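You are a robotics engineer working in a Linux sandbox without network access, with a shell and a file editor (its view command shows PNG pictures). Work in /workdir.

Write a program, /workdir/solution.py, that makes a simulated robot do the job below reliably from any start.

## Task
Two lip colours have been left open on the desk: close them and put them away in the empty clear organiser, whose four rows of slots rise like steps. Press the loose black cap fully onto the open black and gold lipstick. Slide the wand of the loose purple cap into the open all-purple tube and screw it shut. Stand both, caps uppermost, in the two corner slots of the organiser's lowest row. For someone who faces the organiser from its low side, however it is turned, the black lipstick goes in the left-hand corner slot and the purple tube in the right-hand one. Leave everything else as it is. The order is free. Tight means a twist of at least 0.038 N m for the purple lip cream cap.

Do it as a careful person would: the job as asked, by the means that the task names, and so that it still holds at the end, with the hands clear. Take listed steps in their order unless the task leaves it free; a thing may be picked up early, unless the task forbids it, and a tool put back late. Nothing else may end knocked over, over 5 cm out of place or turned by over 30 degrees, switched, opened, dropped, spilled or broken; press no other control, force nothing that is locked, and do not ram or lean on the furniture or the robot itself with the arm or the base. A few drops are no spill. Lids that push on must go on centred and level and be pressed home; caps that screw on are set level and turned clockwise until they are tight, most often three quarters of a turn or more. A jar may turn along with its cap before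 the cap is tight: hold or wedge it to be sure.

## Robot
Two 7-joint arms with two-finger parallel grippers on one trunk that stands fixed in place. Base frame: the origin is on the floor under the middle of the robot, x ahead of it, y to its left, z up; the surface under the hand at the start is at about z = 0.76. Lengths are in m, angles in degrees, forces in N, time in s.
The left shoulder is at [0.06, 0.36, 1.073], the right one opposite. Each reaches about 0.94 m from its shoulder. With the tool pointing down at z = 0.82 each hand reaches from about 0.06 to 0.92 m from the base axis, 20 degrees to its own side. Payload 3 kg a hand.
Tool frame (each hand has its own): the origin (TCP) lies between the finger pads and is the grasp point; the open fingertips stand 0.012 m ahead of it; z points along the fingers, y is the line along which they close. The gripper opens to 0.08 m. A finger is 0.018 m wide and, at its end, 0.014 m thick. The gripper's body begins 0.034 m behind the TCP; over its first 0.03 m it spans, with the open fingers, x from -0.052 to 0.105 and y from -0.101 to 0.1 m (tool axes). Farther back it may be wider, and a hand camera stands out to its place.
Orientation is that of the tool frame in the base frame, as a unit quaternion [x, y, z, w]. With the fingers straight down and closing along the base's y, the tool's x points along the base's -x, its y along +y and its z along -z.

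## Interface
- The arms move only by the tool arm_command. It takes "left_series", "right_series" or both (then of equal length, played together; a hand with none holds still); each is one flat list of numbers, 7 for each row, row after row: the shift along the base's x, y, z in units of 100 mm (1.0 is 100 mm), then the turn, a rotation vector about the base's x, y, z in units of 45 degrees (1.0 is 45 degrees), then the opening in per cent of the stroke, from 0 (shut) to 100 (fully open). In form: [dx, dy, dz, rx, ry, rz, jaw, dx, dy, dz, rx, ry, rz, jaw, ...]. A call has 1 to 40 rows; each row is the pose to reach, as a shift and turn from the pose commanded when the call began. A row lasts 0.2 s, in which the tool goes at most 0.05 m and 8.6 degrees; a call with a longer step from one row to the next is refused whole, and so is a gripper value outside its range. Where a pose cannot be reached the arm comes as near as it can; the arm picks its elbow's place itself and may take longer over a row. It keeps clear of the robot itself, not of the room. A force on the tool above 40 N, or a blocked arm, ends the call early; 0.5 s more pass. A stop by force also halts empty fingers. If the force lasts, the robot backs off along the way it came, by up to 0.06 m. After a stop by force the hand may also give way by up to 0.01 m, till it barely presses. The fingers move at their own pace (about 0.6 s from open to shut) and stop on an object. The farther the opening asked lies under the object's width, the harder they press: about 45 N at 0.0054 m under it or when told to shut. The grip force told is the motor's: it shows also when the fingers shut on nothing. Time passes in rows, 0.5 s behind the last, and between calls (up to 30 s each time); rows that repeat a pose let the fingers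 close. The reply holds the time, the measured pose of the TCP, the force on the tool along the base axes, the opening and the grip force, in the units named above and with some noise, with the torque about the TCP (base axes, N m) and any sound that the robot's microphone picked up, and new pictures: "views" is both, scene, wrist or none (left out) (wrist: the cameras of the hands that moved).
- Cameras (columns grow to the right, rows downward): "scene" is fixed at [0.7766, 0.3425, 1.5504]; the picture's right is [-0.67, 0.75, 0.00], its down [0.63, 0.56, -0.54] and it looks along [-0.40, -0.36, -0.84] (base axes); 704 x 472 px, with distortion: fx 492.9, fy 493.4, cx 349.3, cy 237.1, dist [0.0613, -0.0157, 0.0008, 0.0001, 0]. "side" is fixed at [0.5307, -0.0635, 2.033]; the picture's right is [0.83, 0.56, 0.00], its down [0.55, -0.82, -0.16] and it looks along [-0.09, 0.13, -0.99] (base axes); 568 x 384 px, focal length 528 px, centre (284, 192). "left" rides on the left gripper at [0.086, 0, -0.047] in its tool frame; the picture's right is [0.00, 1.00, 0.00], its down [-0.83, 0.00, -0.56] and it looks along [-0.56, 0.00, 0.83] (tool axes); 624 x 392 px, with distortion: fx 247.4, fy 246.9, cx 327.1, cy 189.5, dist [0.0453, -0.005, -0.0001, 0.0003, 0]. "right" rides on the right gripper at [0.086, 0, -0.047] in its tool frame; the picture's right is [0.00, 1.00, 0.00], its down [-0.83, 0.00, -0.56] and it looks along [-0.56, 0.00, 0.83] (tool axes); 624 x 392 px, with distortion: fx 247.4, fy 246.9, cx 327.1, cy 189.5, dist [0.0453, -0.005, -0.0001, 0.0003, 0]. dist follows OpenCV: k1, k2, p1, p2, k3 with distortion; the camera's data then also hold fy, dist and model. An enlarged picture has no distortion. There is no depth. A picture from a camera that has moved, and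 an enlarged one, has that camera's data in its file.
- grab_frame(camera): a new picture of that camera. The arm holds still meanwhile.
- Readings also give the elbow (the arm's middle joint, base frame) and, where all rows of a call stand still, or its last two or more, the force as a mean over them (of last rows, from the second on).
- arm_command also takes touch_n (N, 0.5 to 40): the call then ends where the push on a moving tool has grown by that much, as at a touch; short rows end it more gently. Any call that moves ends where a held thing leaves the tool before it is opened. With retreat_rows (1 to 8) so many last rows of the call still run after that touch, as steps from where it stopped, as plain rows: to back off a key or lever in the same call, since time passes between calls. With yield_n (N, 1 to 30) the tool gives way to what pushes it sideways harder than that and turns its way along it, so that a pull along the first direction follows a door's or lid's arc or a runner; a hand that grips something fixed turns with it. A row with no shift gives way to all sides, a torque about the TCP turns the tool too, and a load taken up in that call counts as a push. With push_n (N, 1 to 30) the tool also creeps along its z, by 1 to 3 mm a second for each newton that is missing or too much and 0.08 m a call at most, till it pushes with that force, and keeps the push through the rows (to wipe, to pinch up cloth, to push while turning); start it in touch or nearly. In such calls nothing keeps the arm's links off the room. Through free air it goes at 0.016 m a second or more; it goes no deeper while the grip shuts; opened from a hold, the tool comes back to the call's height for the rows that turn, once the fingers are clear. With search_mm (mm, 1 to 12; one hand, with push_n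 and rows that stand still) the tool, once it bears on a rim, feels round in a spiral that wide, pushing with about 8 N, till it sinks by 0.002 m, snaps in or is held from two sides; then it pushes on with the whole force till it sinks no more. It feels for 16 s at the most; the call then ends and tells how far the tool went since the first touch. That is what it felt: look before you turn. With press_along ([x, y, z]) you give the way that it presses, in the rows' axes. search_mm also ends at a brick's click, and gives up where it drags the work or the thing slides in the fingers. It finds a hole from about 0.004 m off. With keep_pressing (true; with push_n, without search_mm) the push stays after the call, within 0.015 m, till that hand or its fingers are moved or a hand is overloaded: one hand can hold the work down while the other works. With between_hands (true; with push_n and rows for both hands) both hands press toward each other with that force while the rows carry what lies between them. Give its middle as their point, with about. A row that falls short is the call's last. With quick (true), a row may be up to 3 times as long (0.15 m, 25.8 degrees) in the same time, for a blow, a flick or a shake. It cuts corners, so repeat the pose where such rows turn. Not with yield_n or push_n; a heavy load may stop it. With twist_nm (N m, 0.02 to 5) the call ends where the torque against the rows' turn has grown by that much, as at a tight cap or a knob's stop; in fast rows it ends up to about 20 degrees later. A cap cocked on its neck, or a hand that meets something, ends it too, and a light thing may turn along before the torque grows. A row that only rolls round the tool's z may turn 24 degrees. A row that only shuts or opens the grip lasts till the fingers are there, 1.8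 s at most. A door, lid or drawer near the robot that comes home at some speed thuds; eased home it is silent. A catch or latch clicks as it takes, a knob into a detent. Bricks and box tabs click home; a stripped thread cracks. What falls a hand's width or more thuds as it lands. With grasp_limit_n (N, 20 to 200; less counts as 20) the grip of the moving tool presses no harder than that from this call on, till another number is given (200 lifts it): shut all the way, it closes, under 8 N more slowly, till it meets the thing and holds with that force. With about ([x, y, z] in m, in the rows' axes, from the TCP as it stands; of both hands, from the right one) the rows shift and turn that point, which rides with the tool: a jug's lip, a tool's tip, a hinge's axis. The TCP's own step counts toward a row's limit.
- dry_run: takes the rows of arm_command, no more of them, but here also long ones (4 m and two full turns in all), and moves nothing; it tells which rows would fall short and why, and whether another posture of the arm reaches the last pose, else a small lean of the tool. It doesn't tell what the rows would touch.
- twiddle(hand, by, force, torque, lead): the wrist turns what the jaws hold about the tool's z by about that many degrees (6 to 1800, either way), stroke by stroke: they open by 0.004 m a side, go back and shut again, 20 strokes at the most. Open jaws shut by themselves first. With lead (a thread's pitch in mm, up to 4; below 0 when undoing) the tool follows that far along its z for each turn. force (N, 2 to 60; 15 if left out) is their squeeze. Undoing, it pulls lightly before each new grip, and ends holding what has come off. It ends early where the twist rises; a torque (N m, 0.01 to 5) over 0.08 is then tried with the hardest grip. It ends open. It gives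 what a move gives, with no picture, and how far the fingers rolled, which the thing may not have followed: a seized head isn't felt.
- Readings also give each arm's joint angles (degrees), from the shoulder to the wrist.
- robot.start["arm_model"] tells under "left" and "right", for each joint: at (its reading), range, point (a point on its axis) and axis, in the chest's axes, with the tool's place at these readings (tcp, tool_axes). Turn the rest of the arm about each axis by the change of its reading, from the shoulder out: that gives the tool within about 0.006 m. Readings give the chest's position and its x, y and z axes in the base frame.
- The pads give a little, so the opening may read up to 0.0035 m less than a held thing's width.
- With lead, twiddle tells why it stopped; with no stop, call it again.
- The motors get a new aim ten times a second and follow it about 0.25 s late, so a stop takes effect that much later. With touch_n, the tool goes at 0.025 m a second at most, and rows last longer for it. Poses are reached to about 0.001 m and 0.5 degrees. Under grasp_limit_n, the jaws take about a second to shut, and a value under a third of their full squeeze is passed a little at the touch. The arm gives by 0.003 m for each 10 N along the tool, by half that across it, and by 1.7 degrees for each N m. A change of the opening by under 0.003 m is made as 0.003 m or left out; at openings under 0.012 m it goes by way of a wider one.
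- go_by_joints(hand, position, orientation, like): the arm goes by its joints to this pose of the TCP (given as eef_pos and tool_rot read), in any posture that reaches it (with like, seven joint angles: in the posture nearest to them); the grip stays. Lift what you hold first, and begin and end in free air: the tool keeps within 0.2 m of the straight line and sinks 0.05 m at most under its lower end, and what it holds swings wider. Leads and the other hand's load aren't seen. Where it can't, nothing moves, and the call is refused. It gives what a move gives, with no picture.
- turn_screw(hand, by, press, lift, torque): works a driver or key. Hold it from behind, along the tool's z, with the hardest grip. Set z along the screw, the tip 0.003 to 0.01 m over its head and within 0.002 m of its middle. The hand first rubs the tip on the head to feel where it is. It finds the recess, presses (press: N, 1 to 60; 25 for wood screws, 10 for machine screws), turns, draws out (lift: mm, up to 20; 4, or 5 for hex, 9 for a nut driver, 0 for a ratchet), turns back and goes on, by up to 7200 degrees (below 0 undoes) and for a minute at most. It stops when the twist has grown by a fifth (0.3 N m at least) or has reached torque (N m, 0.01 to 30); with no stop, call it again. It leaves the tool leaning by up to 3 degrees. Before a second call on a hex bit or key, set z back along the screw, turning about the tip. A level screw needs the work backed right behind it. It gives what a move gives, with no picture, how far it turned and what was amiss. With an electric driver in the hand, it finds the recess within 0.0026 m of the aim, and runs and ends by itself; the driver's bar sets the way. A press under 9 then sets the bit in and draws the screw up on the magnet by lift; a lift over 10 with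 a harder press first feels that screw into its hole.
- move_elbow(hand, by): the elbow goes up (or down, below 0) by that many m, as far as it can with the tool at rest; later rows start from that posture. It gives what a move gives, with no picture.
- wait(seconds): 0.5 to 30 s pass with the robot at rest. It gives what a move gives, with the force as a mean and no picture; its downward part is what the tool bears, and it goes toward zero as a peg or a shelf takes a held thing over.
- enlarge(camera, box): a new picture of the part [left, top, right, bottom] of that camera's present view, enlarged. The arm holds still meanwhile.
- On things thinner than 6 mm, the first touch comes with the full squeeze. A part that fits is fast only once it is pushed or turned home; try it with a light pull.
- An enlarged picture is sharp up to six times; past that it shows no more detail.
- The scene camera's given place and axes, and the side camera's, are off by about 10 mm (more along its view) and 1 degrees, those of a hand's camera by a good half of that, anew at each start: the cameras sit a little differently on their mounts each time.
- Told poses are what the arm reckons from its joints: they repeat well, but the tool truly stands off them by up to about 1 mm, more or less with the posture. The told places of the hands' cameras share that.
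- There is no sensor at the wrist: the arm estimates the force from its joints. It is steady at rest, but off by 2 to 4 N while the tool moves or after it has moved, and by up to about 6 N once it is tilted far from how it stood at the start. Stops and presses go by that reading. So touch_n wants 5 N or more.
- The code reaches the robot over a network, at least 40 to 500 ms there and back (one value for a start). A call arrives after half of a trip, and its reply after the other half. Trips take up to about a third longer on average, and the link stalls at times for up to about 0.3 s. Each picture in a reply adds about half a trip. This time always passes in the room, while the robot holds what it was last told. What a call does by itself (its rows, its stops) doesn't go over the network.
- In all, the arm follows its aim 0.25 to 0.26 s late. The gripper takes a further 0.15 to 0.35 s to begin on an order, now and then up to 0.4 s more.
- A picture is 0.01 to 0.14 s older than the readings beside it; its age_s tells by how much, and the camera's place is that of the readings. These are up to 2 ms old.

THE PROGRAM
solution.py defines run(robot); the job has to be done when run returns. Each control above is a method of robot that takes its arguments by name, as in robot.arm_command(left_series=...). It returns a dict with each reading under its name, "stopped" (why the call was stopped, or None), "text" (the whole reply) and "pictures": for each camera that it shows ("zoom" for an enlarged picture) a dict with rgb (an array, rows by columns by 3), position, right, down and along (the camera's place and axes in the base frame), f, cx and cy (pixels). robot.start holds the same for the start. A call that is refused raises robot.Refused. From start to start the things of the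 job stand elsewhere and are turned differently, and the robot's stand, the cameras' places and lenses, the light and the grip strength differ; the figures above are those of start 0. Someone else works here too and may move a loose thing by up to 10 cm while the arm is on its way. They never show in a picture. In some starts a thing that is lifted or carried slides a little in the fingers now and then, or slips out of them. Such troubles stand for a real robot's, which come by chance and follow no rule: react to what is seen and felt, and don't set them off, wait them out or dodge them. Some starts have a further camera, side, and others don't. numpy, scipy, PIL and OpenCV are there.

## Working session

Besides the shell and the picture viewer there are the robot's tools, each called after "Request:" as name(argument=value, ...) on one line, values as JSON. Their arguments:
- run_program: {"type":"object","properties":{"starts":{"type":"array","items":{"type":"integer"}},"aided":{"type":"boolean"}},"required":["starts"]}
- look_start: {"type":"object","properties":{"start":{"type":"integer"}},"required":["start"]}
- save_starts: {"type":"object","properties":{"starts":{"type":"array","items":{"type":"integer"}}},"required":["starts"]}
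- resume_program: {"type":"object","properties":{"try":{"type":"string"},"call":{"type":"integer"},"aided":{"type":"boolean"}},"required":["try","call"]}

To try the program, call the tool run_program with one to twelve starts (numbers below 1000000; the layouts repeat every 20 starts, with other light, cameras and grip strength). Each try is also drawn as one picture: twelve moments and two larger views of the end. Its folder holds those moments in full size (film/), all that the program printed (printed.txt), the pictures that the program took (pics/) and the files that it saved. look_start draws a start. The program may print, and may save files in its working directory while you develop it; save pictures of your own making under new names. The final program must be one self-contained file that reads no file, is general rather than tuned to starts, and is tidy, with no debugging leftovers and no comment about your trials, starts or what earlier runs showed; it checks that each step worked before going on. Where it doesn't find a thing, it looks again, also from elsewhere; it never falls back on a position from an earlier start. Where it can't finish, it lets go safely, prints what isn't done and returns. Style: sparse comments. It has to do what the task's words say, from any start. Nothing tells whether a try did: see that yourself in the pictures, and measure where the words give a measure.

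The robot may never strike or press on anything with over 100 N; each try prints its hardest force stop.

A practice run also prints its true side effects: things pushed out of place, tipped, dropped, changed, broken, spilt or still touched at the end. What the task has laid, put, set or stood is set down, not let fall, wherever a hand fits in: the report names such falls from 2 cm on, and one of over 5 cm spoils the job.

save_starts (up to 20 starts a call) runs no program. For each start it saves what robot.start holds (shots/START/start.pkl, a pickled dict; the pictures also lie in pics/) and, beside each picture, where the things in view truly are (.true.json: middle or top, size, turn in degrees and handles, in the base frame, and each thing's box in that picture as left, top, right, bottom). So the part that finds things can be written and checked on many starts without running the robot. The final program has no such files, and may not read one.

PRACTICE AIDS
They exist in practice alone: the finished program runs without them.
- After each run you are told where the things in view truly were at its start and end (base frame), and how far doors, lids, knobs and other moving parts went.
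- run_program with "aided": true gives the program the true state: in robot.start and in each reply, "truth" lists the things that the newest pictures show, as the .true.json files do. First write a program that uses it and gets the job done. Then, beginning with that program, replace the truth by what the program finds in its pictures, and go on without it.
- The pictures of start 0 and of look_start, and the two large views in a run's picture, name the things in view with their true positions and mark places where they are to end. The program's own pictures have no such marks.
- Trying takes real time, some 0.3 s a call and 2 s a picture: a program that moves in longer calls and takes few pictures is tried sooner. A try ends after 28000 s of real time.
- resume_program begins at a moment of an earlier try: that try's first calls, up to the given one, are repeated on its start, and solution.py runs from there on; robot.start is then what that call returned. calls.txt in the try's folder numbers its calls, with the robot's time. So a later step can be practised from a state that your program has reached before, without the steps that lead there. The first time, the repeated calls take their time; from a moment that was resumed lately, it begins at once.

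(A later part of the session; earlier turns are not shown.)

Request:
run_program(starts=[1130,1231,1332,1433,1534,1635,1736,1837,1938,2039], aided=false)

```text
start 1130: the program ran to its end; ended at 345 s after 255 calls; force stops 0; side effects: none; picture: runs/031_start1130/film.png
truly, at the start (base frame, m): black lipstick middle [0.559, 0.142, 0.773], turned 27.0 degrees; front row first slot top [0.603, 0.092, 0.763], turned -90.0 degrees; purple lip cream middle [0.437, -0.07, 0.768], turned -90.0 degrees; front row sixth slot top [0.602, -0.033, 0.763], turned -90.0 degrees; highlighter middle [0.645, 0.302, 0.767], turned 92.0 degrees; highlighter middle [0.65, 0.276, 0.767], turned 87.0 degrees; sponge middle [0.57, 0.42, 0.773]; green highlighter cap middle [0.69, 0.303, 0.767], turned 92.0 degrees; highlighter middle [0.656, 0.25, 0.767], turned 82.0 degrees; pink highlighter cap middle [0.696, 0.273, 0.767], turned 87.0 degrees; yellow highlighter cap middle [0.701, 0.243, 0.767], turned 82.0 degrees; small white dish middle [0.73, 0.42, 0.775], turned -90.0 degrees; black lipstick sleeve middle [0.559, 0.142, 0.8], turned to -0.0 degrees (shut 0.0, open 360.0); black lipstick bullet middle [0.559, 0.142, 0.799], slid to -0.0 (shut 0.0, open 0.011); black lipstick cap middle [0.45, 0.23, 0.784], turned -90.0 degrees; purple lip cream cap middle [0.407, -0.17, 0.768], turned -90.0 degrees
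truly, at the end (base frame, m): black lipstick middle [0.602, 0.093, 0.776], turned 27.0 degrees; front row first slot top [0.603, 0.092, 0.763], turned -90.0 degrees; purple lip cream middle [0.603, -0.033, 0.8], turned 52.0 degrees; front row sixth slot top [0.602, -0.033, 0.763], turned -90.0 degrees; sponge middle [0.57, 0.42, 0.773]; highlighter middle [0.645, 0.302, 0.767], turned 92.0 degrees; flower-cap lip gloss cap middle [0.65, -0.377, 0.767], turned 15.0 degrees; highlighter middle [0.65, 0.276, 0.767], turned 87.0 degrees; pink-cap lip gloss cap middle [0.684, -0.29, 0.767], turned 86.0 degrees; pale pink lemon-print lip gloss cap middle [0.641, -0.436, 0.769], turned 76.0 degrees; highlighter middle [0.656, 0.25, 0.767], turned 82.0 degrees; flower-cap lip gloss middle [0.656, -0.399, 0.767], turned 15.0 degrees; frosted-cap lip tint cap middle [0.703, -0.308, 0.769], turned 86.0 degrees; coral and pink lip tint middle [0.67, -0.385, 0.768], turned -161.0 degrees; short pink black-cap lip gloss cap middle [0.697, -0.273, 0.768], turned 83.0 degrees; pale pink lemon-print lip gloss middle [0.661, -0.441, 0.769], turned 76.0 degrees
truly, parts that move: black lipstick sleeve turns from 0 (shut) to 360 (open) degrees: -0 at the start, -0 to -0 on the way, -0 at the end; black lipstick bullet slides from 0 (shut) to 11 (open) mm: -0 at the start, -0 to -0 on the way, -0 at the end; white earphone case lid turns from 0 (shut) to 115 (open) degrees: -0 at the start, -0 to -0 on the way, -0 at the end
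Both are closed and stand in their slots.

start 1231: the program ran to its end; ended at 507 s after 340 calls; force stops 0; side effects: none; picture: runs/031_start1231/film.png
truly, at the start (base frame, m): black lipstick middle [0.439, 0.253, 0.773], turned 173.0 degrees; front row first slot top [0.653, 0.093, 0.763], turned -90.0 degrees; purple lip cream middle [0.487, -0.07, 0.768], turned -90.0 degrees; front row sixth slot top [0.653, -0.032, 0.763], turned -90.0 degrees; black lipstick sleeve middle [0.439, 0.253, 0.8], turned to -0.0 degrees (shut 0.0, open 360.0); black lipstick bullet middle [0.439, 0.253, 0.799], slid to -0.0 (shut 0.0, open 0.011); black lipstick cap middle [0.5, 0.23, 0.784], turned -90.0 degrees; pink-cap lip gloss cap middle [0.734, -0.29, 0.767], turned 86.0 degrees; short pink black-cap lip gloss cap middle [0.748, -0.272, 0.768], turned 83.0 degrees; frosted-cap lip tint cap middle [0.753, -0.308, 0.769], turned 86.0 degrees; long red black-cap lip gloss cap middle [0.765, -0.258, 0.768], turned 83.0 degrees; crusted white lip tint cap middle [0.761, -0.234, 0.766], turned 82.0 degrees; crusted cream lip oil cap middle [0.759, -0.215, 0.768], turned 81.0 degrees; flower-cap lip gloss cap middle [0.7, -0.377, 0.767], turned 16.0 degrees; pink-cap lip gloss middle [0.762, -0.292, 0.767], turned 86.0 degrees; short pink black-cap lip gloss middle [0.772, -0.275, 0.768], turned 83.0 degrees
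truly, at the end (base frame, m): black lipstick middle [0.652, 0.092, 0.776], turned 173.0 degrees; front row first slot top [0.653, 0.092, 0.763], turned -90.0 degrees; purple lip cream middle [0.653, -0.033, 0.8], turned 65.0 degrees; front row sixth slot top [0.653, -0.033, 0.763], turned -90.0 degrees; sponge middle [0.62, 0.42, 0.773]; highlighter middle [0.694, 0.302, 0.767], turned 92.0 degrees; flower-cap lip gloss cap middle [0.7, -0.377, 0.767], turned 16.0 degrees; highlighter middle [0.7, 0.276, 0.767], turned 87.0 degrees; pale pink lemon-print lip gloss cap middle [0.691, -0.436, 0.769], turned 76.0 degrees; pink-cap lip gloss cap middle [0.734, -0.29, 0.767], turned 86.0 degrees; highlighter middle [0.706, 0.25, 0.767], turned 82.0 degrees; flower-cap lip gloss middle [0.706, -0.398, 0.767], turned 16.0 degrees; coral and pink lip tint middle [0.72, -0.385, 0.768], turned -161.0 degrees; frosted-cap lip tint cap middle [0.753, -0.308, 0.769], turned 86.0 degrees; pale pink lemon-print lip gloss middle [0.711, -0.441, 0.769], turned 76.0 degrees; short pink black-cap lip gloss cap middle [0.748, -0.272, 0.768], turned 83.0 degrees
truly, parts that move: black lipstick sleeve turns from 0 (shut) to 360 (open) degrees: -0 at the start, -0 to -0 on the way, -0 at the end; black lipstick bullet slides from 0 (shut) to 11 (open) mm: -0 at the start, -0 to -0 on the way, -0 at the end; white earphone case lid turns from 0 (shut) to 115 (open) degrees: -0 at the start, -0 to -0 on the way, -0 at the end
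purple lip cream: the open tube is not where it was
purple lip cream: the right arm did not get where it should
purple lip cream: the open tube slipped out of the right hand
purple lip cream: the open tube had to be moved to a free place first
Both are closed and stand in their slots.

start 1332: the program ran to its end; ended at 386 s after 258 calls; force stops 0; side effects: none; picture: runs/031_start1332/film.png
truly, at the start (base frame, m): black lipstick middle [0.416, 0.193, 0.773], turned 34.0 degrees; front row first slot top [0.653, 0.142, 0.763], turned -90.0 degrees; purple lip cream middle [0.487, -0.02, 0.768], turned -90.0 degrees; front row sixth slot top [0.653, 0.017, 0.763], turned -90.0 degrees; black lipstick cap middle [0.5, 0.28, 0.784], turned -90.0 degrees; black lipstick sleeve middle [0.416, 0.193, 0.8], turned to -0.0 degrees (shut 0.0, open 360.0); sponge middle [0.62, 0.47, 0.773]; black lipstick bullet middle [0.416, 0.193, 0.799], slid to -0.0 (shut 0.0, open 0.011); highlighter middle [0.695, 0.352, 0.767], turned 92.0 degrees; highlighter middle [0.7, 0.326, 0.767], turned 87.0 degrees; highlighter middle [0.706, 0.3, 0.767], turned 82.0 degrees; crusted cream lip oil cap middle [0.759, -0.165, 0.768], turned 81.0 degrees; crusted white lip tint cap middle [0.761, -0.184, 0.766], turned 82.0 degrees; green highlighter cap middle [0.74, 0.353, 0.767], turned 92.0 degrees; pink-cap lip gloss cap middle [0.734, -0.24, 0.767], turned 86.0 degrees; purple lip cream cap middle [0.457, -0.12, 0.768], turned -90.0 degrees
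truly, at the end (base frame, m): black lipstick middle [0.652, 0.142, 0.776], turned 34.0 degrees; front row first slot top [0.653, 0.142, 0.763], turned -90.0 degrees; purple lip cream middle [0.652, 0.016, 0.8], turned 45.0 degrees; front row sixth slot top [0.653, 0.017, 0.763], turned -90.0 degrees; sponge middle [0.62, 0.47, 0.773]; highlighter middle [0.695, 0.352, 0.767], turned 92.0 degrees; pale pink lemon-print lip gloss cap middle [0.691, -0.386, 0.769], turned 76.0 degrees; highlighter middle [0.7, 0.326, 0.767], turned 87.0 degrees; flower-cap lip gloss cap middle [0.7, -0.327, 0.767], turned 15.0 degrees; highlighter middle [0.706, 0.3, 0.767], turned 82.0 degrees; flower-cap lip gloss middle [0.706, -0.349, 0.767], turned 15.0 degrees; black lipstick cap middle [0.652, 0.142, 0.808], turned -90.0 degrees; black lipstick sleeve middle [0.652, 0.142, 0.803], turned to -0.0 degrees (shut 0.0, open 360.0); coral and pink lip tint middle [0.72, -0.335, 0.768], turned -161.0 degrees; black lipstick bullet middle [0.652, 0.142, 0.802], slid to -0.0 (shut 0.0, open 0.011); pale pink lemon-print lip gloss middle [0.711, -0.391, 0.769], turned 76.0 degrees
truly, parts that move: black lipstick sleeve turns from 0 (shut) to 360 (open) degrees: -0 at the start, -0 to -0 on the way, -0 at the end; black lipstick bullet slides from 0 (shut) to 11 (open) mm: -0 at the start, -0 to -0 on the way, -0 at the end; white earphone case lid turns from 0 (shut) to 115 (open) degrees: -0 at the start, -0 to -0 on the way, -0 at the end
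Both are closed and stand in their slots.

start 1433: the program ran to its end; ended at 303 s after 247 calls; force stops 0; side effects: none; picture: runs/031_start1433/film.png
truly, at the start (base frame, m): black lipstick middle [0.412, 0.046, 0.773], turned -135.0 degrees; front row first slot top [0.603, 0.092, 0.763], turned -90.0 degrees; purple lip cream middle [0.437, -0.07, 0.768], turned -90.0 degrees; front row sixth slot top [0.602, -0.033, 0.763], turned -90.0 degrees; black lipstick cap middle [0.45, 0.23, 0.784], turned -90.0 degrees; highlighter middle [0.65, 0.276, 0.767], turned 87.0 degrees; highlighter middle [0.656, 0.25, 0.767], turned 82.0 degrees; highlighter middle [0.645, 0.302, 0.767], turned 92.0 degrees; pink highlighter cap middle [0.696, 0.273, 0.767], turned 87.0 degrees; green highlighter cap middle [0.69, 0.303, 0.767], turned 92.0 degrees; yellow highlighter cap middle [0.701, 0.243, 0.767], turned 82.0 degrees; sponge middle [0.57, 0.42, 0.773]; pink-cap lip gloss cap middle [0.684, -0.29, 0.767], turned 86.0 degrees; frosted-cap lip tint cap middle [0.703, -0.308, 0.769], turned 86.0 degrees; short pink black-cap lip gloss cap middle [0.697, -0.273, 0.768], turned 83.0 degrees; long red black-cap lip gloss cap middle [0.715, -0.258, 0.768], turned 83.0 degrees
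truly, at the end (base frame, m): black lipstick middle [0.603, 0.092, 0.776], turned -135.0 degrees; front row first slot top [0.603, 0.092, 0.763], turned -90.0 degrees; purple lip cream middle [0.602, -0.033, 0.8], turned 51.0 degrees; front row sixth slot top [0.603, -0.033, 0.763], turned -90.0 degrees; sponge middle [0.57, 0.42, 0.773]; highlighter middle [0.645, 0.302, 0.767], turned 92.0 degrees; flower-cap lip gloss cap middle [0.65, -0.377, 0.767], turned 15.0 degrees; highlighter middle [0.65, 0.276, 0.767], turned 87.0 degrees; pink-cap lip gloss cap middle [0.684, -0.29, 0.767], turned 86.0 degrees; pale pink lemon-print lip gloss cap middle [0.641, -0.436, 0.769], turned 76.0 degrees; highlighter middle [0.656, 0.25, 0.767], turned 82.0 degrees; flower-cap lip gloss middle [0.656, -0.399, 0.767], turned 15.0 degrees; frosted-cap lip tint cap middle [0.703, -0.308, 0.769], turned 86.0 degrees; coral and pink lip tint middle [0.67, -0.385, 0.768], turned -161.0 degrees; short pink black-cap lip gloss cap middle [0.697, -0.273, 0.768], turned 83.0 degrees; pale pink lemon-print lip gloss middle [0.661, -0.441, 0.769], turned 76.0 degrees
truly, parts that move: black lipstick sleeve turns from 0 (shut) to 360 (open) degrees: -0 at the start, -0 to 0.1 on the way, 0.1 at the end; black lipstick bullet slides from 0 (shut) to 11 (open) mm: -0 at the start, -0 to -0 on the way, 0 at the end; white earphone case lid turns from 0 (shut) to 115 (open) degrees: -0 at the start, -0 to -0 on the way, -0 at the end
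Both are closed and stand in their slots.

start 1534: the program ran to its end; ended at 405 s after 265 calls; force stops 0; side effects: none; picture: runs/031_start1534/film.png
truly, at the start (base frame, m): black lipstick middle [0.566, 0.081, 0.773], turned -161.0 degrees; front row first slot top [0.703, 0.092, 0.763], turned -90.0 degrees; purple lip cream middle [0.537, -0.07, 0.768], turned -90.0 degrees; front row sixth slot top [0.702, -0.033, 0.763], turned -90.0 degrees; black lipstick cap middle [0.55, 0.23, 0.784], turned -90.0 degrees; sponge middle [0.67, 0.42, 0.773]; highlighter middle [0.745, 0.302, 0.767], turned 92.0 degrees; purple lip cream cap middle [0.507, -0.17, 0.768], turned -90.0 degrees; highlighter middle [0.75, 0.276, 0.767], turned 87.0 degrees; highlighter middle [0.756, 0.25, 0.767], turned 82.0 degrees; green highlighter cap middle [0.79, 0.303, 0.767], turned 92.0 degrees; black lipstick sleeve middle [0.566, 0.081, 0.8], turned to -0.0 degrees (shut 0.0, open 360.0); black lipstick bullet middle [0.566, 0.081, 0.799], slid to -0.0 (shut 0.0, open 0.011); pink highlighter cap middle [0.796, 0.273, 0.767], turned 87.0 degrees; yellow highlighter cap middle [0.801, 0.243, 0.767], turned 82.0 degrees; small white dish middle [0.83, 0.42, 0.775], turned -90.0 degrees
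truly, at the end (base frame, m): black lipstick middle [0.703, 0.092, 0.776], turned -161.0 degrees; front row first slot top [0.703, 0.092, 0.763], turned -90.0 degrees; purple lip cream middle [0.703, -0.033, 0.8], turned 160.0 degrees; front row sixth slot top [0.702, -0.033, 0.763], turned -90.0 degrees; sponge middle [0.67, 0.42, 0.773]; highlighter middle [0.745, 0.302, 0.767], turned 92.0 degrees; flower-cap lip gloss cap middle [0.75, -0.377, 0.767], turned 15.0 degrees; highlighter middle [0.75, 0.276, 0.767], turned 87.0 degrees; pale pink lemon-print lip gloss cap middle [0.741, -0.436, 0.769], turned 76.0 degrees; pink-cap lip gloss cap middle [0.784, -0.29, 0.767], turned 86.0 degrees; highlighter middle [0.756, 0.25, 0.767], turned 82.0 degrees; flower-cap lip gloss middle [0.756, -0.399, 0.767], turned 15.0 degrees; coral and pink lip tint middle [0.77, -0.385, 0.768], turned -161.0 degrees; frosted-cap lip tint cap middle [0.803, -0.308, 0.769], turned 86.0 degrees; pale pink lemon-print lip gloss middle [0.761, -0.441, 0.769], turned 76.0 degrees; short pink black-cap lip gloss cap middle [0.797, -0.273, 0.768], turned 83.0 degrees
truly, parts that move: black lipstick sleeve turns from 0 (shut) to 360 (open) degrees: -0 at the start, -0 to -0 on the way, -0 at the end; black lipstick bullet slides from 0 (shut) to 11 (open) mm: -0 at the start, -0 to -0 on the way, -0 at the end; white earphone case lid turns from 0 (shut) to 115 (open) degrees: -0 at the start, -0 to -0 on the way, -0 at the end
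purple lip cream: the open tube is not where it was
Both are closed and stand in their slots.

start 1635: the program ran to its end; ended at 1456 s after 981 calls; force stops 0; side effects: none; picture: runs/031_start1635/film.png
truly, at the start (base frame, m): black lipstick middle [0.566, 0.187, 0.773], turned -34.0 degrees; front row first slot top [0.653, 0.142, 0.763], turned -90.0 degrees; purple lip cream middle [0.487, -0.02, 0.768], turned -90.0 degrees; front row sixth slot top [0.653, 0.017, 0.763], turned -90.0 degrees; black lipstick cap middle [0.5, 0.28, 0.784], turned -90.0 degrees; purple lip cream cap middle [0.457, -0.12, 0.768], turned -90.0 degrees; black lipstick sleeve middle [0.566, 0.187, 0.8], turned to -0.0 degrees (shut 0.0, open 360.0); black lipstick bullet middle [0.566, 0.187, 0.799], slid to -0.0 (shut 0.0, open 0.011); pink-cap lip gloss cap middle [0.734, -0.24, 0.767], turned 86.0 degrees; short pink black-cap lip gloss cap middle [0.748, -0.223, 0.768], turned 83.0 degrees; frosted-cap lip tint cap middle [0.753, -0.258, 0.769], turned 86.0 degrees; crusted white lip tint cap middle [0.761, -0.184, 0.766], turned 82.0 degrees; flower-cap lip gloss cap middle [0.7, -0.327, 0.767], turned 15.0 degrees; crusted cream lip oil cap middle [0.759, -0.165, 0.768], turned 81.0 degrees; long red black-cap lip gloss cap middle [0.765, -0.208, 0.768], turned 83.0 degrees; highlighter middle [0.7, 0.326, 0.767], turned 87.0 degrees
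truly, at the end (base frame, m): black lipstick middle [0.566, 0.187, 0.773], turned -34.0 degrees; front row first slot top [0.655, 0.14, 0.763], turned -88.0 degrees; purple lip cream middle [0.663, 0.02, 0.8], turned -128.0 degrees; front row sixth slot top [0.66, 0.015, 0.763], turned -88.0 degrees; black lipstick sleeve middle [0.566, 0.187, 0.8], turned to -0.0 degrees (shut 0.0, open 360.0); black lipstick bullet middle [0.566, 0.187, 0.799], slid to -0.0 (shut 0.0, open 0.011); sponge middle [0.62, 0.47, 0.773]; pale pink lemon-print lip gloss cap middle [0.691, -0.386, 0.769], turned 76.0 degrees; highlighter middle [0.695, 0.352, 0.767], turned 92.0 degrees; highlighter middle [0.7, 0.326, 0.767], turned 87.0 degrees; highlighter middle [0.706, 0.3, 0.767], turned 82.0 degrees; flower-cap lip gloss cap middle [0.7, -0.327, 0.767], turned 15.0 degrees; flower-cap lip gloss middle [0.706, -0.349, 0.767], turned 15.0 degrees; pale pink lemon-print lip gloss middle [0.711, -0.391, 0.769], turned 76.0 degrees; coral and pink lip tint middle [0.72, -0.335, 0.768], turned -161.0 degrees; silver-cap lip gloss cap middle [0.727, -0.443, 0.768], turned 24.0 degrees
truly, parts that move: black lipstick sleeve turns from 0 (shut) to 360 (open) degrees: -0 at the start, -0 to -0 on the way, -0 at the end; black lipstick bullet slides from 0 (shut) to 11 (open) mm: -0 at the start, -0 to -0 on the way, -0 at the end
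black lipstick: the black cap was upside down
black lipstick: the black cap was upside down
black lipstick: the black cap was upside down
black lipstick: the black cap was upside down
black lipstick: the black cap was upside down
purple lip cream: the open tube slipped out of the right hand
black lipstick: the black cap sat badly in the right hand
black lipstick: the black cap was upside down
black lipstick: the black cap was upside down
black lipstick: the black cap was upside down
black lipstick: the black cap slipped out of the right hand
black lipstick: the black cap was upside down
black lipstick: the black cap was upside down
Not done: black lipstick

start 1736: the program ran to its end; ended at 361 s after 262 calls; force stops 0; side effects: none; picture: runs/031_start1736/film.png
truly, at the start (base frame, m): black lipstick middle [0.453, 0.246, 0.773], turned -169.0 degrees; front row first slot top [0.653, 0.092, 0.763], turned -90.0 degrees; purple lip cream middle [0.487, -0.07, 0.768], turned -90.0 degrees; front row sixth slot top [0.652, -0.033, 0.763], turned -90.0 degrees; black lipstick cap middle [0.5, 0.23, 0.784], turned -90.0 degrees; pink-cap lip gloss cap middle [0.734, -0.29, 0.767], turned 86.0 degrees; short pink black-cap lip gloss cap middle [0.747, -0.273, 0.768], turned 83.0 degrees; black lipstick sleeve middle [0.453, 0.246, 0.8], turned to -0.0 degrees (shut 0.0, open 360.0); frosted-cap lip tint cap middle [0.753, -0.308, 0.769], turned 86.0 degrees; long red black-cap lip gloss cap middle [0.765, -0.258, 0.768], turned 83.0 degrees; crusted white lip tint cap middle [0.761, -0.234, 0.766], turned 82.0 degrees; flower-cap lip gloss cap middle [0.7, -0.377, 0.767], turned 15.0 degrees; crusted cream lip oil cap middle [0.759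, -0.215, 0.768], turned 81.0 degrees; highlighter middle [0.7, 0.276, 0.767], turned 87.0 degrees; highlighter middle [0.706, 0.25, 0.767], turned 82.0 degrees; highlighter middle [0.695, 0.302, 0.767], turned 92.0 degrees
truly, at the end (base frame, m): black lipstick middle [0.653, 0.092, 0.776], turned -170.0 degrees; front row first slot top [0.653, 0.092, 0.763], turned -90.0 degrees; purple lip cream middle [0.65, -0.031, 0.8], turned 41.0 degrees; front row sixth slot top [0.653, -0.033, 0.763], turned -90.0 degrees; sponge middle [0.62, 0.42, 0.773]; highlighter middle [0.695, 0.302, 0.767], turned 92.0 degrees; flower-cap lip gloss cap middle [0.7, -0.377, 0.767], turned 15.0 degrees; highlighter middle [0.7, 0.276, 0.767], turned 87.0 degrees; pale pink lemon-print lip gloss cap middle [0.691, -0.436, 0.769], turned 76.0 degrees; pink-cap lip gloss cap middle [0.734, -0.29, 0.767], turned 86.0 degrees; highlighter middle [0.706, 0.25, 0.767], turned 82.0 degrees; flower-cap lip gloss middle [0.706, -0.399, 0.767], turned 15.0 degrees; coral and pink lip tint middle [0.72, -0.385, 0.768], turned -161.0 degrees; frosted-cap lip tint cap middle [0.753, -0.308, 0.769], turned 86.0 degrees; pale pink lemon-print lip gloss middle [0.711, -0.441, 0.769], turned 76.0 degrees; short pink black-cap lip gloss cap middle [0.747, -0.273, 0.768], turned 83.0 degrees
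truly, parts that move: black lipstick sleeve turns from 0 (shut) to 360 (open) degrees: -0 at the start, -0 to -0 on the way, -0 at the end; black lipstick bullet slides from 0 (shut) to 11 (open) mm: -0 at the start, -0 to -0 on the way, -0 at the end; white earphone case lid turns from 0 (shut) to 115 (open) degrees: -0 at the start, -0 to -0 on the way, -0 at the end
Both are closed and stand in their slots.

start 1837: the program ran to its end; ended at 603 s after 479 calls; force stops 0; side effects: none; picture: runs/031_start1837/film.png
truly, at the start (base frame, m): black lipstick middle [0.457, 0.202, 0.773], turned 82.0 degrees; front row first slot top [0.653, 0.042, 0.763], turned -90.0 degrees; purple lip cream middle [0.487, -0.12, 0.768], turned -90.0 degrees; front row sixth slot top [0.652, -0.083, 0.763], turned -90.0 degrees; black lipstick cap middle [0.5, 0.18, 0.784], turned -90.0 degrees; black lipstick sleeve middle [0.457, 0.202, 0.8], turned to -0.0 degrees (shut 0.0, open 360.0); black lipstick bullet middle [0.457, 0.202, 0.799], slid to -0.0 (shut 0.0, open 0.011); highlighter middle [0.7, 0.226, 0.767], turned 87.0 degrees; highlighter middle [0.706, 0.2, 0.767], turned 82.0 degrees; highlighter middle [0.695, 0.252, 0.767], turned 92.0 degrees; pink highlighter cap middle [0.746, 0.223, 0.767], turned 87.0 degrees; yellow highlighter cap middle [0.751, 0.193, 0.767], turned 82.0 degrees; green highlighter cap middle [0.74, 0.253, 0.767], turned 92.0 degrees; sponge middle [0.62, 0.37, 0.773]; clear lipstick organiser middle [0.69, -0.02, 0.791], turned -90.0 degrees; purple lip cream cap middle [0.457, -0.22, 0.768], turned -90.0 degrees
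truly, at the end (base frame, m): black lipstick middle [0.653, 0.043, 0.776], turned 83.0 degrees; front row first slot top [0.653, 0.042, 0.763], turned -90.0 degrees; purple lip cream middle [0.652, -0.084, 0.8], turned -87.0 degrees; front row sixth slot top [0.653, -0.083, 0.763], turned -90.0 degrees; sponge middle [0.62, 0.37, 0.773]; highlighter middle [0.695, 0.252, 0.767], turned 92.0 degrees; pink-cap lip gloss cap middle [0.734, -0.34, 0.767], turned 86.0 degrees; flower-cap lip gloss cap middle [0.7, -0.427, 0.767], turned 15.0 degrees; highlighter middle [0.7, 0.226, 0.767], turned 87.0 degrees; frosted-cap lip tint cap middle [0.753, -0.358, 0.769], turned 86.0 degrees; short pink black-cap lip gloss cap middle [0.747, -0.323, 0.768], turned 83.0 degrees; pale pink lemon-print lip gloss cap middle [0.691, -0.486, 0.769], turned 76.0 degrees; highlighter middle [0.706, 0.2, 0.767], turned 82.0 degrees; flower-cap lip gloss middle [0.706, -0.449, 0.767], turned 15.0 degrees; coral and pink lip tint middle [0.72, -0.435, 0.768], turned -161.0 degrees; purple lip cream cap middle [0.652, -0.084, 0.821], turned -125.0 degrees
truly, parts that move: black lipstick sleeve turns from 0 (shut) to 360 (open) degrees: -0 at the start, -0 to -0 on the way, -0 at the end; black lipstick bullet slides from 0 (shut) to 11 (open) mm: -0 at the start, -0 to -0 on the way, -0 at the end; white earphone case lid turns from 0 (shut) to 115 (open) degrees: -0 at the start, -0 to -0 on the way, -0 at the end; top left drawer unit drawer slides from 0 (shut) to 485 (open) mm: -0 at the start, -0 to -0 on the way, -0 at the end
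purple lip cream: the purple cap slipped out of the left hand
purple lip cream: the right arm found no way
purple lip cream: the purple cap had to be moved to a free place first
purple lip cream: the open tube slipped out of the right hand
purple lip cream: the purple cap slipped out of the right hand
purple lip cream: the purple cap slipped out of the left hand
purple lip cream: the purple cap had to be moved to a free place first
purple lip cream: the open tube slipped out of the right hand
Both are closed and stand in their slots.

start 1938: the program ran to its end; ended at 316 s after 244 calls; force stops 0; side effects: none; picture: runs/031_start1938/film.png
truly, at the start (base frame, m): black lipstick middle [0.429, 0.051, 0.773], turned -176.0 degrees; front row first slot top [0.653, 0.042, 0.763], turned -90.0 degrees; purple lip cream middle [0.487, -0.12, 0.768], turned -90.0 degrees; front row sixth slot top [0.652, -0.083, 0.763], turned -90.0 degrees; black lipstick cap middle [0.5, 0.18, 0.784], turned -90.0 degrees; highlighter middle [0.695, 0.252, 0.767], turned 92.0 degrees; sponge middle [0.62, 0.37, 0.773]; highlighter middle [0.7, 0.226, 0.767], turned 87.0 degrees; highlighter middle [0.706, 0.2, 0.767], turned 82.0 degrees; green highlighter cap middle [0.74, 0.253, 0.767], turned 92.0 degrees; pink highlighter cap middle [0.746, 0.223, 0.767], turned 87.0 degrees; black lipstick sleeve middle [0.429, 0.051, 0.8], turned to -0.0 degrees (shut 0.0, open 360.0); black lipstick bullet middle [0.429, 0.051, 0.799], slid to -0.0 (shut 0.0, open 0.011); yellow highlighter cap middle [0.751, 0.193, 0.767], turned 82.0 degrees; purple lip cream cap middle [0.457, -0.22, 0.768], turned -90.0 degrees; small white dish middle [0.78, 0.37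, 0.775], turned -90.0 degrees
truly, at the end (base frame, m): black lipstick middle [0.652, 0.042, 0.776], turned -175.0 degrees; front row first slot top [0.653, 0.042, 0.763], turned -90.0 degrees; purple lip cream middle [0.653, -0.083, 0.8], turned 52.0 degrees; front row sixth slot top [0.652, -0.083, 0.763], turned -90.0 degrees; sponge middle [0.62, 0.37, 0.773]; highlighter middle [0.695, 0.252, 0.767], turned 92.0 degrees; pink-cap lip gloss cap middle [0.734, -0.34, 0.767], turned 86.0 degrees; flower-cap lip gloss cap middle [0.7, -0.427, 0.767], turned 15.0 degrees; highlighter middle [0.7, 0.226, 0.767], turned 87.0 degrees; frosted-cap lip tint cap middle [0.753, -0.358, 0.769], turned 86.0 degrees; short pink black-cap lip gloss cap middle [0.747, -0.323, 0.768], turned 83.0 degrees; pale pink lemon-print lip gloss cap middle [0.691, -0.486, 0.769], turned 76.0 degrees; flower-cap lip gloss middle [0.706, -0.449, 0.767], turned 15.0 degrees; highlighter middle [0.706, 0.2, 0.767], turned 82.0 degrees; coral and pink lip tint middle [0.72, -0.435, 0.768], turned -161.0 degrees; purple lip cream cap middle [0.653, -0.083, 0.821], turned 5.0 degrees
truly, parts that move: black lipstick sleeve turns from 0 (shut) to 360 (open) degrees: -0 at the start, -0 to -0 on the way, -0 at the end; black lipstick bullet slides from 0 (shut) to 11 (open) mm: -0 at the start, -0 to -0 on the way, -0 at the end; white earphone case lid turns from 0 (shut) to 115 (open) degrees: -0 at the start, -0 to -0 on the way, -0 at the end
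Both are closed and stand in their slots.

start 2039: the program ran to its end; ended at 385 s after 265 calls; force stops 0; side effects: none; picture: runs/031_start2039/film.png
truly, at the start (base frame, m): black lipstick middle [0.553, 0.279, 0.773], turned 37.0 degrees; front row first slot top [0.653, 0.092, 0.763], turned -90.0 degrees; purple lip cream middle [0.487, -0.07, 0.768], turned -90.0 degrees; front row sixth slot top [0.652, -0.033, 0.763], turned -90.0 degrees; black lipstick cap middle [0.5, 0.23, 0.784], turned -90.0 degrees; black lipstick sleeve middle [0.553, 0.279, 0.8], turned to -0.0 degrees (shut 0.0, open 360.0); black lipstick bullet middle [0.553, 0.279, 0.799], slid to -0.0 (shut 0.0, open 0.011); highlighter middle [0.706, 0.25, 0.767], turned 82.0 degrees; highlighter middle [0.7, 0.276, 0.767], turned 87.0 degrees; highlighter middle [0.695, 0.302, 0.767], turned 92.0 degrees; purple lip cream cap middle [0.457, -0.17, 0.768], turned -90.0 degrees; sponge middle [0.62, 0.42, 0.773]; crusted cream lip oil cap middle [0.759, -0.215, 0.768], turned 81.0 degrees; pink-cap lip gloss cap middle [0.734, -0.29, 0.767], turned 86.0 degrees; crusted white lip tint cap middle [0.761, -0.234, 0.766], turned 82.0 degrees; short pink black-cap lip gloss cap middle [0.747, -0.273, 0.768], turned 83.0 degrees
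truly, at the end (base frame, m): black lipstick middle [0.653, 0.092, 0.776], turned 37.0 degrees; front row first slot top [0.653, 0.092, 0.763], turned -90.0 degrees; purple lip cream middle [0.652, -0.032, 0.8], turned -81.0 degrees; front row sixth slot top [0.653, -0.033, 0.763], turned -90.0 degrees; sponge middle [0.62, 0.42, 0.773]; highlighter middle [0.695, 0.302, 0.767], turned 92.0 degrees; flower-cap lip gloss cap middle [0.7, -0.377, 0.767], turned 15.0 degrees; highlighter middle [0.7, 0.276, 0.767], turned 87.0 degrees; pale pink lemon-print lip gloss cap middle [0.691, -0.436, 0.769], turned 76.0 degrees; pink-cap lip gloss cap middle [0.734, -0.29, 0.767], turned 86.0 degrees; highlighter middle [0.706, 0.25, 0.767], turned 82.0 degrees; flower-cap lip gloss middle [0.706, -0.399, 0.767], turned 15.0 degrees; coral and pink lip tint middle [0.72, -0.385, 0.768], turned -161.0 degrees; frosted-cap lip tint cap middle [0.753, -0.308, 0.769], turned 86.0 degrees; pale pink lemon-print lip gloss middle [0.711, -0.441, 0.769], turned 76.0 degrees; short pink black-cap lip gloss cap middle [0.747, -0.273, 0.768], turned 83.0 degrees
truly, parts that move: black lipstick sleeve turns from 0 (shut) to 360 (open) degrees: -0 at the start, -0 to -0 on the way, -0 at the end; black lipstick bullet slides from 0 (shut) to 11 (open) mm: -0 at the start, -0 to -0 on the way, -0 at the end; white earphone case lid turns from 0 (shut) to 115 (open) degrees: -0 at the start, -0 to -0 on the way, -0 at the end
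purple lip cream: the open tube is not where it was
Both are closed and stand in their slots.
```

```bash
cd /workdir && ls runs/031_start1635 && ls runs/031_start1635/pics | head -40 && head -60 runs/031_start1635/calls.txt | cut -c1-200
```

```text
calls.txt
film
film.png
pics
printed.txt
solution.py
000_left.json
000_left.png
000_right.json
000_right.png
000_scene.json
000_scene.png
000_side.json
000_side.png
003_zoom.json
003_zoom.png
006_zoom.json
006_zoom.png
008_zoom.json
008_zoom.png
010_zoom.json
010_zoom.png
011_zoom.json
011_zoom.png
013_zoom.json
013_zoom.png
016_zoom.json
016_zoom.png
019_zoom.json
019_zoom.png
021_zoom.json
021_zoom.png
024_zoom.json
024_zoom.png
025_zoom.json
025_zoom.png
026_zoom.json
026_zoom.png
032_zoom.json
032_zoom.png
033_zoom.json
033_zoom.png
034_zoom.json
034_zoom.png
043_zoom.json
043_zoom.png
1 1.7 s arm_command
2 2.9 s arm_command
3 3.1 s enlarge
4 5.3 s arm_command
5 5.5 s enlarge
6 7.6 s arm_command
7 7.8 s enlarge
8 9.5 s arm_command
9 9.8 s enlarge
10 10.9 s enlarge
11 12.2 s enlarge
12 14.4 s arm_command
13 15.6 s arm_command
14 16.0 s enlarge
15 17.9 s arm_command
16 18.2 s enlarge
17 20.0 s arm_command
18 20.2 s enlarge
19 22.0 s arm_command
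20 22.2 s enlarge
21 22.9 s enlarge
22 23.8 s enlarge
23 26.1 s arm_command
24 27.3 s arm_command
25 29.3 s arm_command
26 30.5 s arm_command
27 30.8 s enlarge
28 31.2 s enlarge
29 32.5 s enlarge
30 37.0 s arm_command
31 39.0 s arm_command
32 41.4 s arm_command
33 43.0 s arm_command
34 44.1 s arm_command
35 44.4 s enlarge
36 46.2 s arm_command
37 46.5 s enlarge
38 48.0 s arm_command
39 50.1 s arm_command
40 51.8 s arm_command
41 53.2 s arm_command
42 55.4 s arm_command
43 57.3 s arm_command
44 57.6 s enlarge
45 58.2 s enlarge
46 59.5 s arm_command
47 60.6 s arm_command
48 61.6 s arm_command
49 63.6 s arm_command
50 64.8 s arm_command
51 65.1 s enlarge
52 66.3 s arm_command
53 67.5 s arm_command
54 69.6 s arm_command
55 71.2 s arm_command
56 72.8 s arm_command
57 73.7 s arm_command
58 74.7 s arm_command
59 75.7 s arm_command
60 76.6 s arm_command
```

View /workdir/runs/031_start1635/film.png

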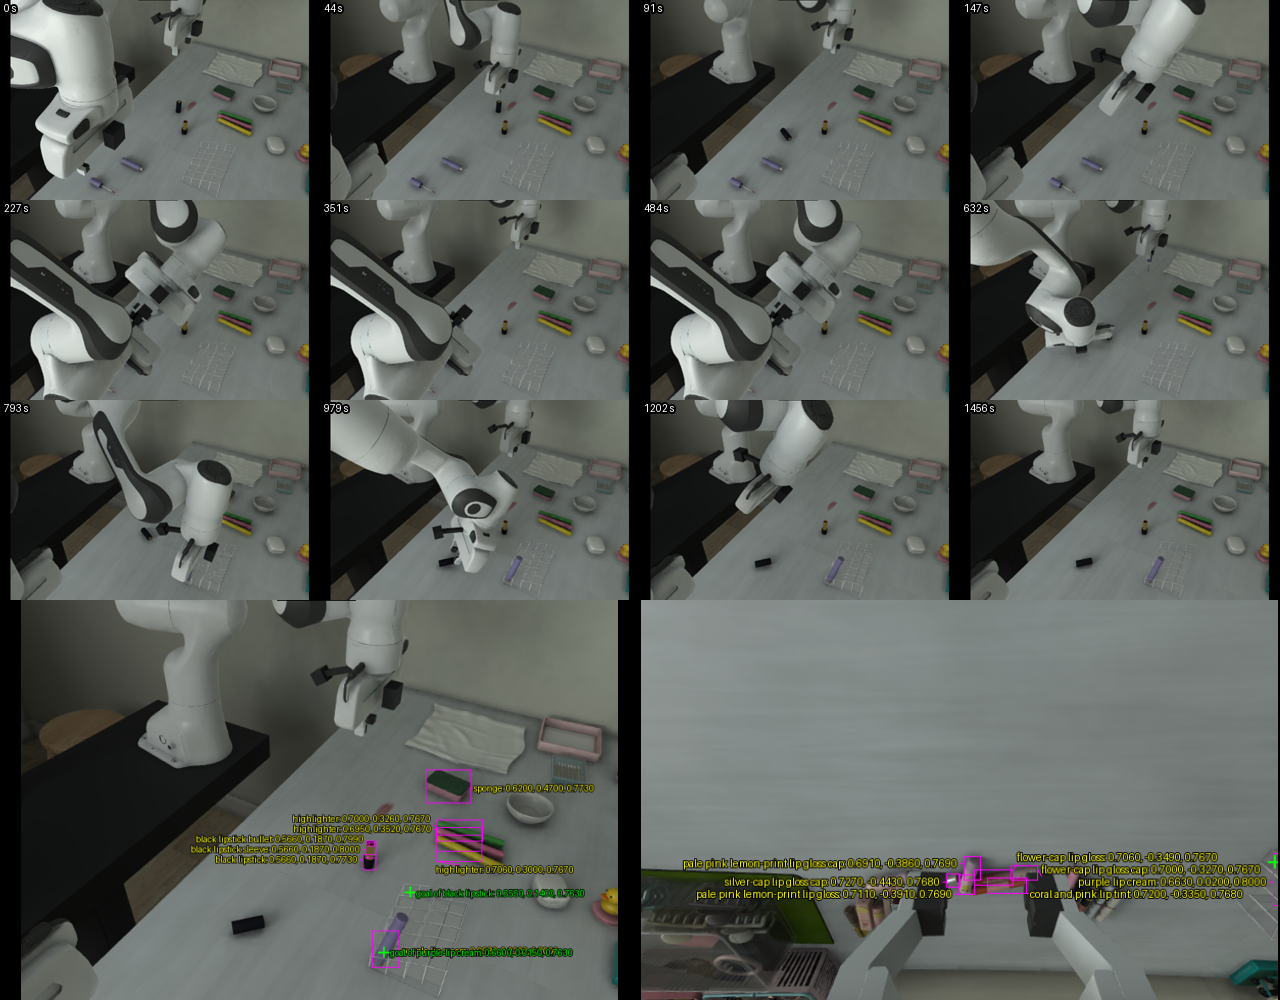

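```bash
cd /workdir && grep -n enlarge runs/031_start1635/calls.txt | sed -n 14,60p | tr '\n' ';'; ls runs/031_start1635/pics/*zoom.png | sed -n 15,60p | xargs -n1 basename | tr '\n' ' '; cat dev/hooks.py; cat dev/sv.py
```

```text
28:28 31.2 s enlarge;29:29 32.5 s enlarge;35:35 44.4 s enlarge;37:37 46.5 s enlarge;44:44 57.6 s enlarge;45:45 58.2 s enlarge;51:51 65.1 s enlarge;75:75 98.2 s enlarge;77:77 100.6 s enlarge;84:84 112.0 s enlarge;88:88 118.5 s enlarge;89:89 119.0 s enlarge;101:101 140.9 s enlarge;102:102 141.5 s enlarge;108:108 148.4 s enlarge;132:132 181.6 s enlarge;133:133 182.6 s enlarge;134:134 184.0 s enlarge;135:135 184.6 s enlarge;136:136 185.2 s enlarge;141:141 192.7 s enlarge;142:142 194.0 s enlarge;148:148 202.4 s enlarge;150:150 204.6 s enlarge;157:157 216.0 s enlarge;161:161 222.6 s enlarge;162:162 223.1 s enlarge;174:174 244.8 s enlarge;175:175 245.4 s enlarge;181:181 252.3 s enlarge;205:205 285.3 s enlarge;206:206 286.4 s enlarge;207:207 287.9 s enlarge;213:213 298.0 s enlarge;214:214 299.4 s enlarge;215:215 299.9 s enlarge;216:216 300.6 s enlarge;219:219 305.1 s enlarge;220:220 306.3 s enlarge;221:221 307.1 s enlarge;222:222 307.8 s enlarge;227:227 315.1 s enlarge;228:228 316.2 s enlarge;234:234 331.1 s enlarge;236:236 333.2 s enlarge;247:247 350.9 s enlarge;252:252 359.6 s enlarge;034_zoom.png 043_zoom.png 045_zoom.png 054_zoom.png 055_zoom.png 062_zoom.png 092_zoom.png 094_zoom.png 1000_zoom.png 1005_zoom.png 1006_zoom.png 1020_zoom.png 1021_zoom.png 1027_zoom.png 103_zoom.png 108_zoom.png 109_zoom.png 124_zoom.png 125_zoom.png 132_zoom.png 159_zoom.png 160_zoom.png 161_zoom.png 163_zoom.png 164_zoom.png 169_zoom.png 170_zoom.png 177_zoom.png 180_zoom.png 188_zoom.png 192_zoom.png 193_zoom.png 207_zoom.png 208_zoom.png 214_zoom.png 241_zoom.png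 242_zoom.png 243_zoom.png 249_zoom.png 250_zoom.png 252_zoom.png 253_zoom.png 256_zoom.png 257_zoom.png 258_zoom.png 259_zoom.png 

# ======== dev hooks
import os, pickle, time, traceback, json
np.set_printoptions(precision=2, suppress=True, linewidth=200)
_log = open('dev.log', 'w', buffering=1); os.makedirs('v', exist_ok=True)
_S = dict(n=0, pending=[], t=0, calls=0, job=None, truth={}, raw=[])
def L(*a): print('%6.1f c%d' % (_S['t'], _S['calls']), *a, file=_log)
def _mm(v): return np.round(np.array(v) * 1000, 1)
def _desc(t): return '%s p%s a%s q%.2f/%.2f' % (t.shape.name, _mm(t.p), t.a.round(3).tolist(), t.colour, t.support)
def _flush(keep):
    while len(_S['pending']) > keep:
        v = _S['pending'].pop(0)
        im = np.clip(v.rgb[..., ::-1] * 140, 0, 255).astype(np.uint8).copy(); txt = v.tag
        for t in v.drawn:
            X, N, ok = visible(v, t, v.drawn); txt += ' %.2f/%.2f' % (t.colour, t.support)
            for uv, o in zip(v.pixel(X), ok): cv2.circle(im, tuple(np.clip(uv * 16, -1e6, 1e6).astype(int).tolist()), 20, (0, 255, 0) if o else (0, 0, 255), -1, cv2.LINE_AA, 4)
        cv2.putText(im, txt, (4, 24), 0, 0.8, (0, 255, 255), 2); cv2.imwrite('v/%03d.jpg' % v.n, im)
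_look = Hand.look
def look(self, *a, **k):
    _flush(1); v = _look(self, *a, **k); v.n = _S['n']; _S['n'] += 1
    v.tag = '%d %s %s' % (v.n, self.name[0], traceback.extract_stack()[-2].name); v.drawn = []; _S['pending'].append(v); L('look', v.tag)
    pickle.dump(dict(rgb=v.rgb.astype(np.float16), f=v.f, middle=v.middle, centre=v.centre, axes=v.axes, screens=v.screens, truth=_S['truth'].copy()), open('v/%03d.pkl' % v.n, 'wb'))
    return v
Hand.look = look
_best = best_fit
def best_fit(views, guesses, reach=0.002):
    b = _best(views, guesses, reach)
    for v in views: v.drawn = [copy(t) for t in b]
    L('  best', *[_desc(t) for t in b], 'others', ' '.join('%.2f' % sum(t.quality for t in g) for g in guesses))
    return b
_call = Rig.call
_NAMES = ('black lipstick', 'black lipstick cap', 'purple lip cream', 'purple lip cream cap', 'front row first slot', 'front row sixth slot')
class _Robot:
    def __init__(self, r): self.r = r; self.start = r.start; self.Refused = r.Refused
    def __getattr__(self, name):
        def f(**k):
            _S['calls'] += 1
            try: rep = getattr(self.r, name)(**k)
            except self.r.Refused as e: L('REFUSED', name, e); raise
            _S['t'] = rep.get('time', _S['t'])
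            if name == 'enlarge':
                for t in rep.get('truth') or []:
                    if t['name'] in _NAMES:
                        d = (t.get('centre') or t.get('top'), t.get('yaw'), t.get('tilt'))
                        if _S['truth'].get(t['name']) != d: L('  truth', t['name'], d)
                        _S['truth'][t['name']] = d
            else:
                extra = [l for l in rep['text'].split('\n') if not l.startswith(('left_', 'right_', 'chest', 'time', 'left joints', 'right joints'))]
                h = 'left' if 'left_series' in k or k.get('hand') == 'left' else 'right'
                who = '<'.join(f.name for f in traceback.extract_stack()[-3:-9:-1] if f.name not in ('shift', 'w', 'call', 'finish', 'complete', 'run'))
                L('   .', name if name != 'arm_command' else len(k[h + '_series']) // 7, h[0], _mm(rep[h + '_eef_pos']), 'g', rep[h + '_finger_gap'], 'Fl', rep['left_force'], 'Fr', rep['right_force'], 'j7', rep[h + '_joint angles'][6], who, *extra)
            return rep
        return f
def _wrap(cls, name, res=False):
    f = getattr(cls, name)
    def w(self, *a, **k):
        if not res: L('>>', name, *[getattr(x, 'name', '') for x in a])
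        r = f(self, *a, **k)
        if res: L('<<', name, r)
        return r
    setattr(cls, name, w)
for _n in ('locate', 'locate_organiser', 'grasp', 'lay_down', 'present', 'take_over', 'line_up', 'enter', 'press', 'join', 'screw', 'put_away', 'recover', 'push_clear'): _wrap(Job, _n)
_wrap(Hand, 'feed', True); _wrap(Job, 'tilt_for', True)
_keep = Hand.keep
def keep(self, thing): _keep(self, thing); L('  keep', self.name, _desc(self.load))
Hand.keep = keep
_print = print
def print(*a, **k):
    if 'file' not in k: L('PRINT', *a); a = ('%.0f' % _S['t'],) + a
    _print(*a, **k)
_run = run
def run(robot):
    try: _run(_Robot(robot))
    except Exception: L(traceback.format_exc()); raise
    finally: _flush(0)
import sys,glob,cv2,numpy as np
run=sys.argv[1]; ids=[]
for a in sys.argv[2].split(','):
    x=[int(i) for i in a.split('-')]; ids+=list(range(x[0],x[-1]+1))
cols=int(sys.argv[3]) if len(sys.argv)>3 else 5; sc=float(sys.argv[4]) if len(sys.argv)>4 else 0.5
ims=[im for im in (cv2.imread(f'/workdir/runs/{run}/v/{i:03d}.jpg') for i in ids) if im is not None]
M=np.zeros(((len(ims)+cols-1)//cols*392,cols*624,3),np.uint8)
for k,im in enumerate(ims):
    y,x=divmod(k,cols); im=im[:392,:624]; M[y*392:y*392+im.shape[0],x*624:x*624+im.shape[1]]=im
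cv2.imwrite('/workdir/pics/a.png',cv2.resize(M,None,fx=sc,fy=sc,interpolation=cv2.INTER_AREA))
```

```bash
cd /workdir && python3 - <<'E'
import cv2,numpy as np
d='runs/031_start1635/pics/'
ims=[cv2.imread(d+n+'_zoom.png') for n in ('054','055','062','124','132','214')]
M=np.vstack([np.hstack([i[:392,:624] for i in ims[:3]]),np.hstack([i[:392,:624] for i in ims[3:]])])
cv2.imwrite('pics/a.png',np.clip(M.astype(float)*1.7,0,255).astype(np.uint8))
E
```

```text
(no output)
```

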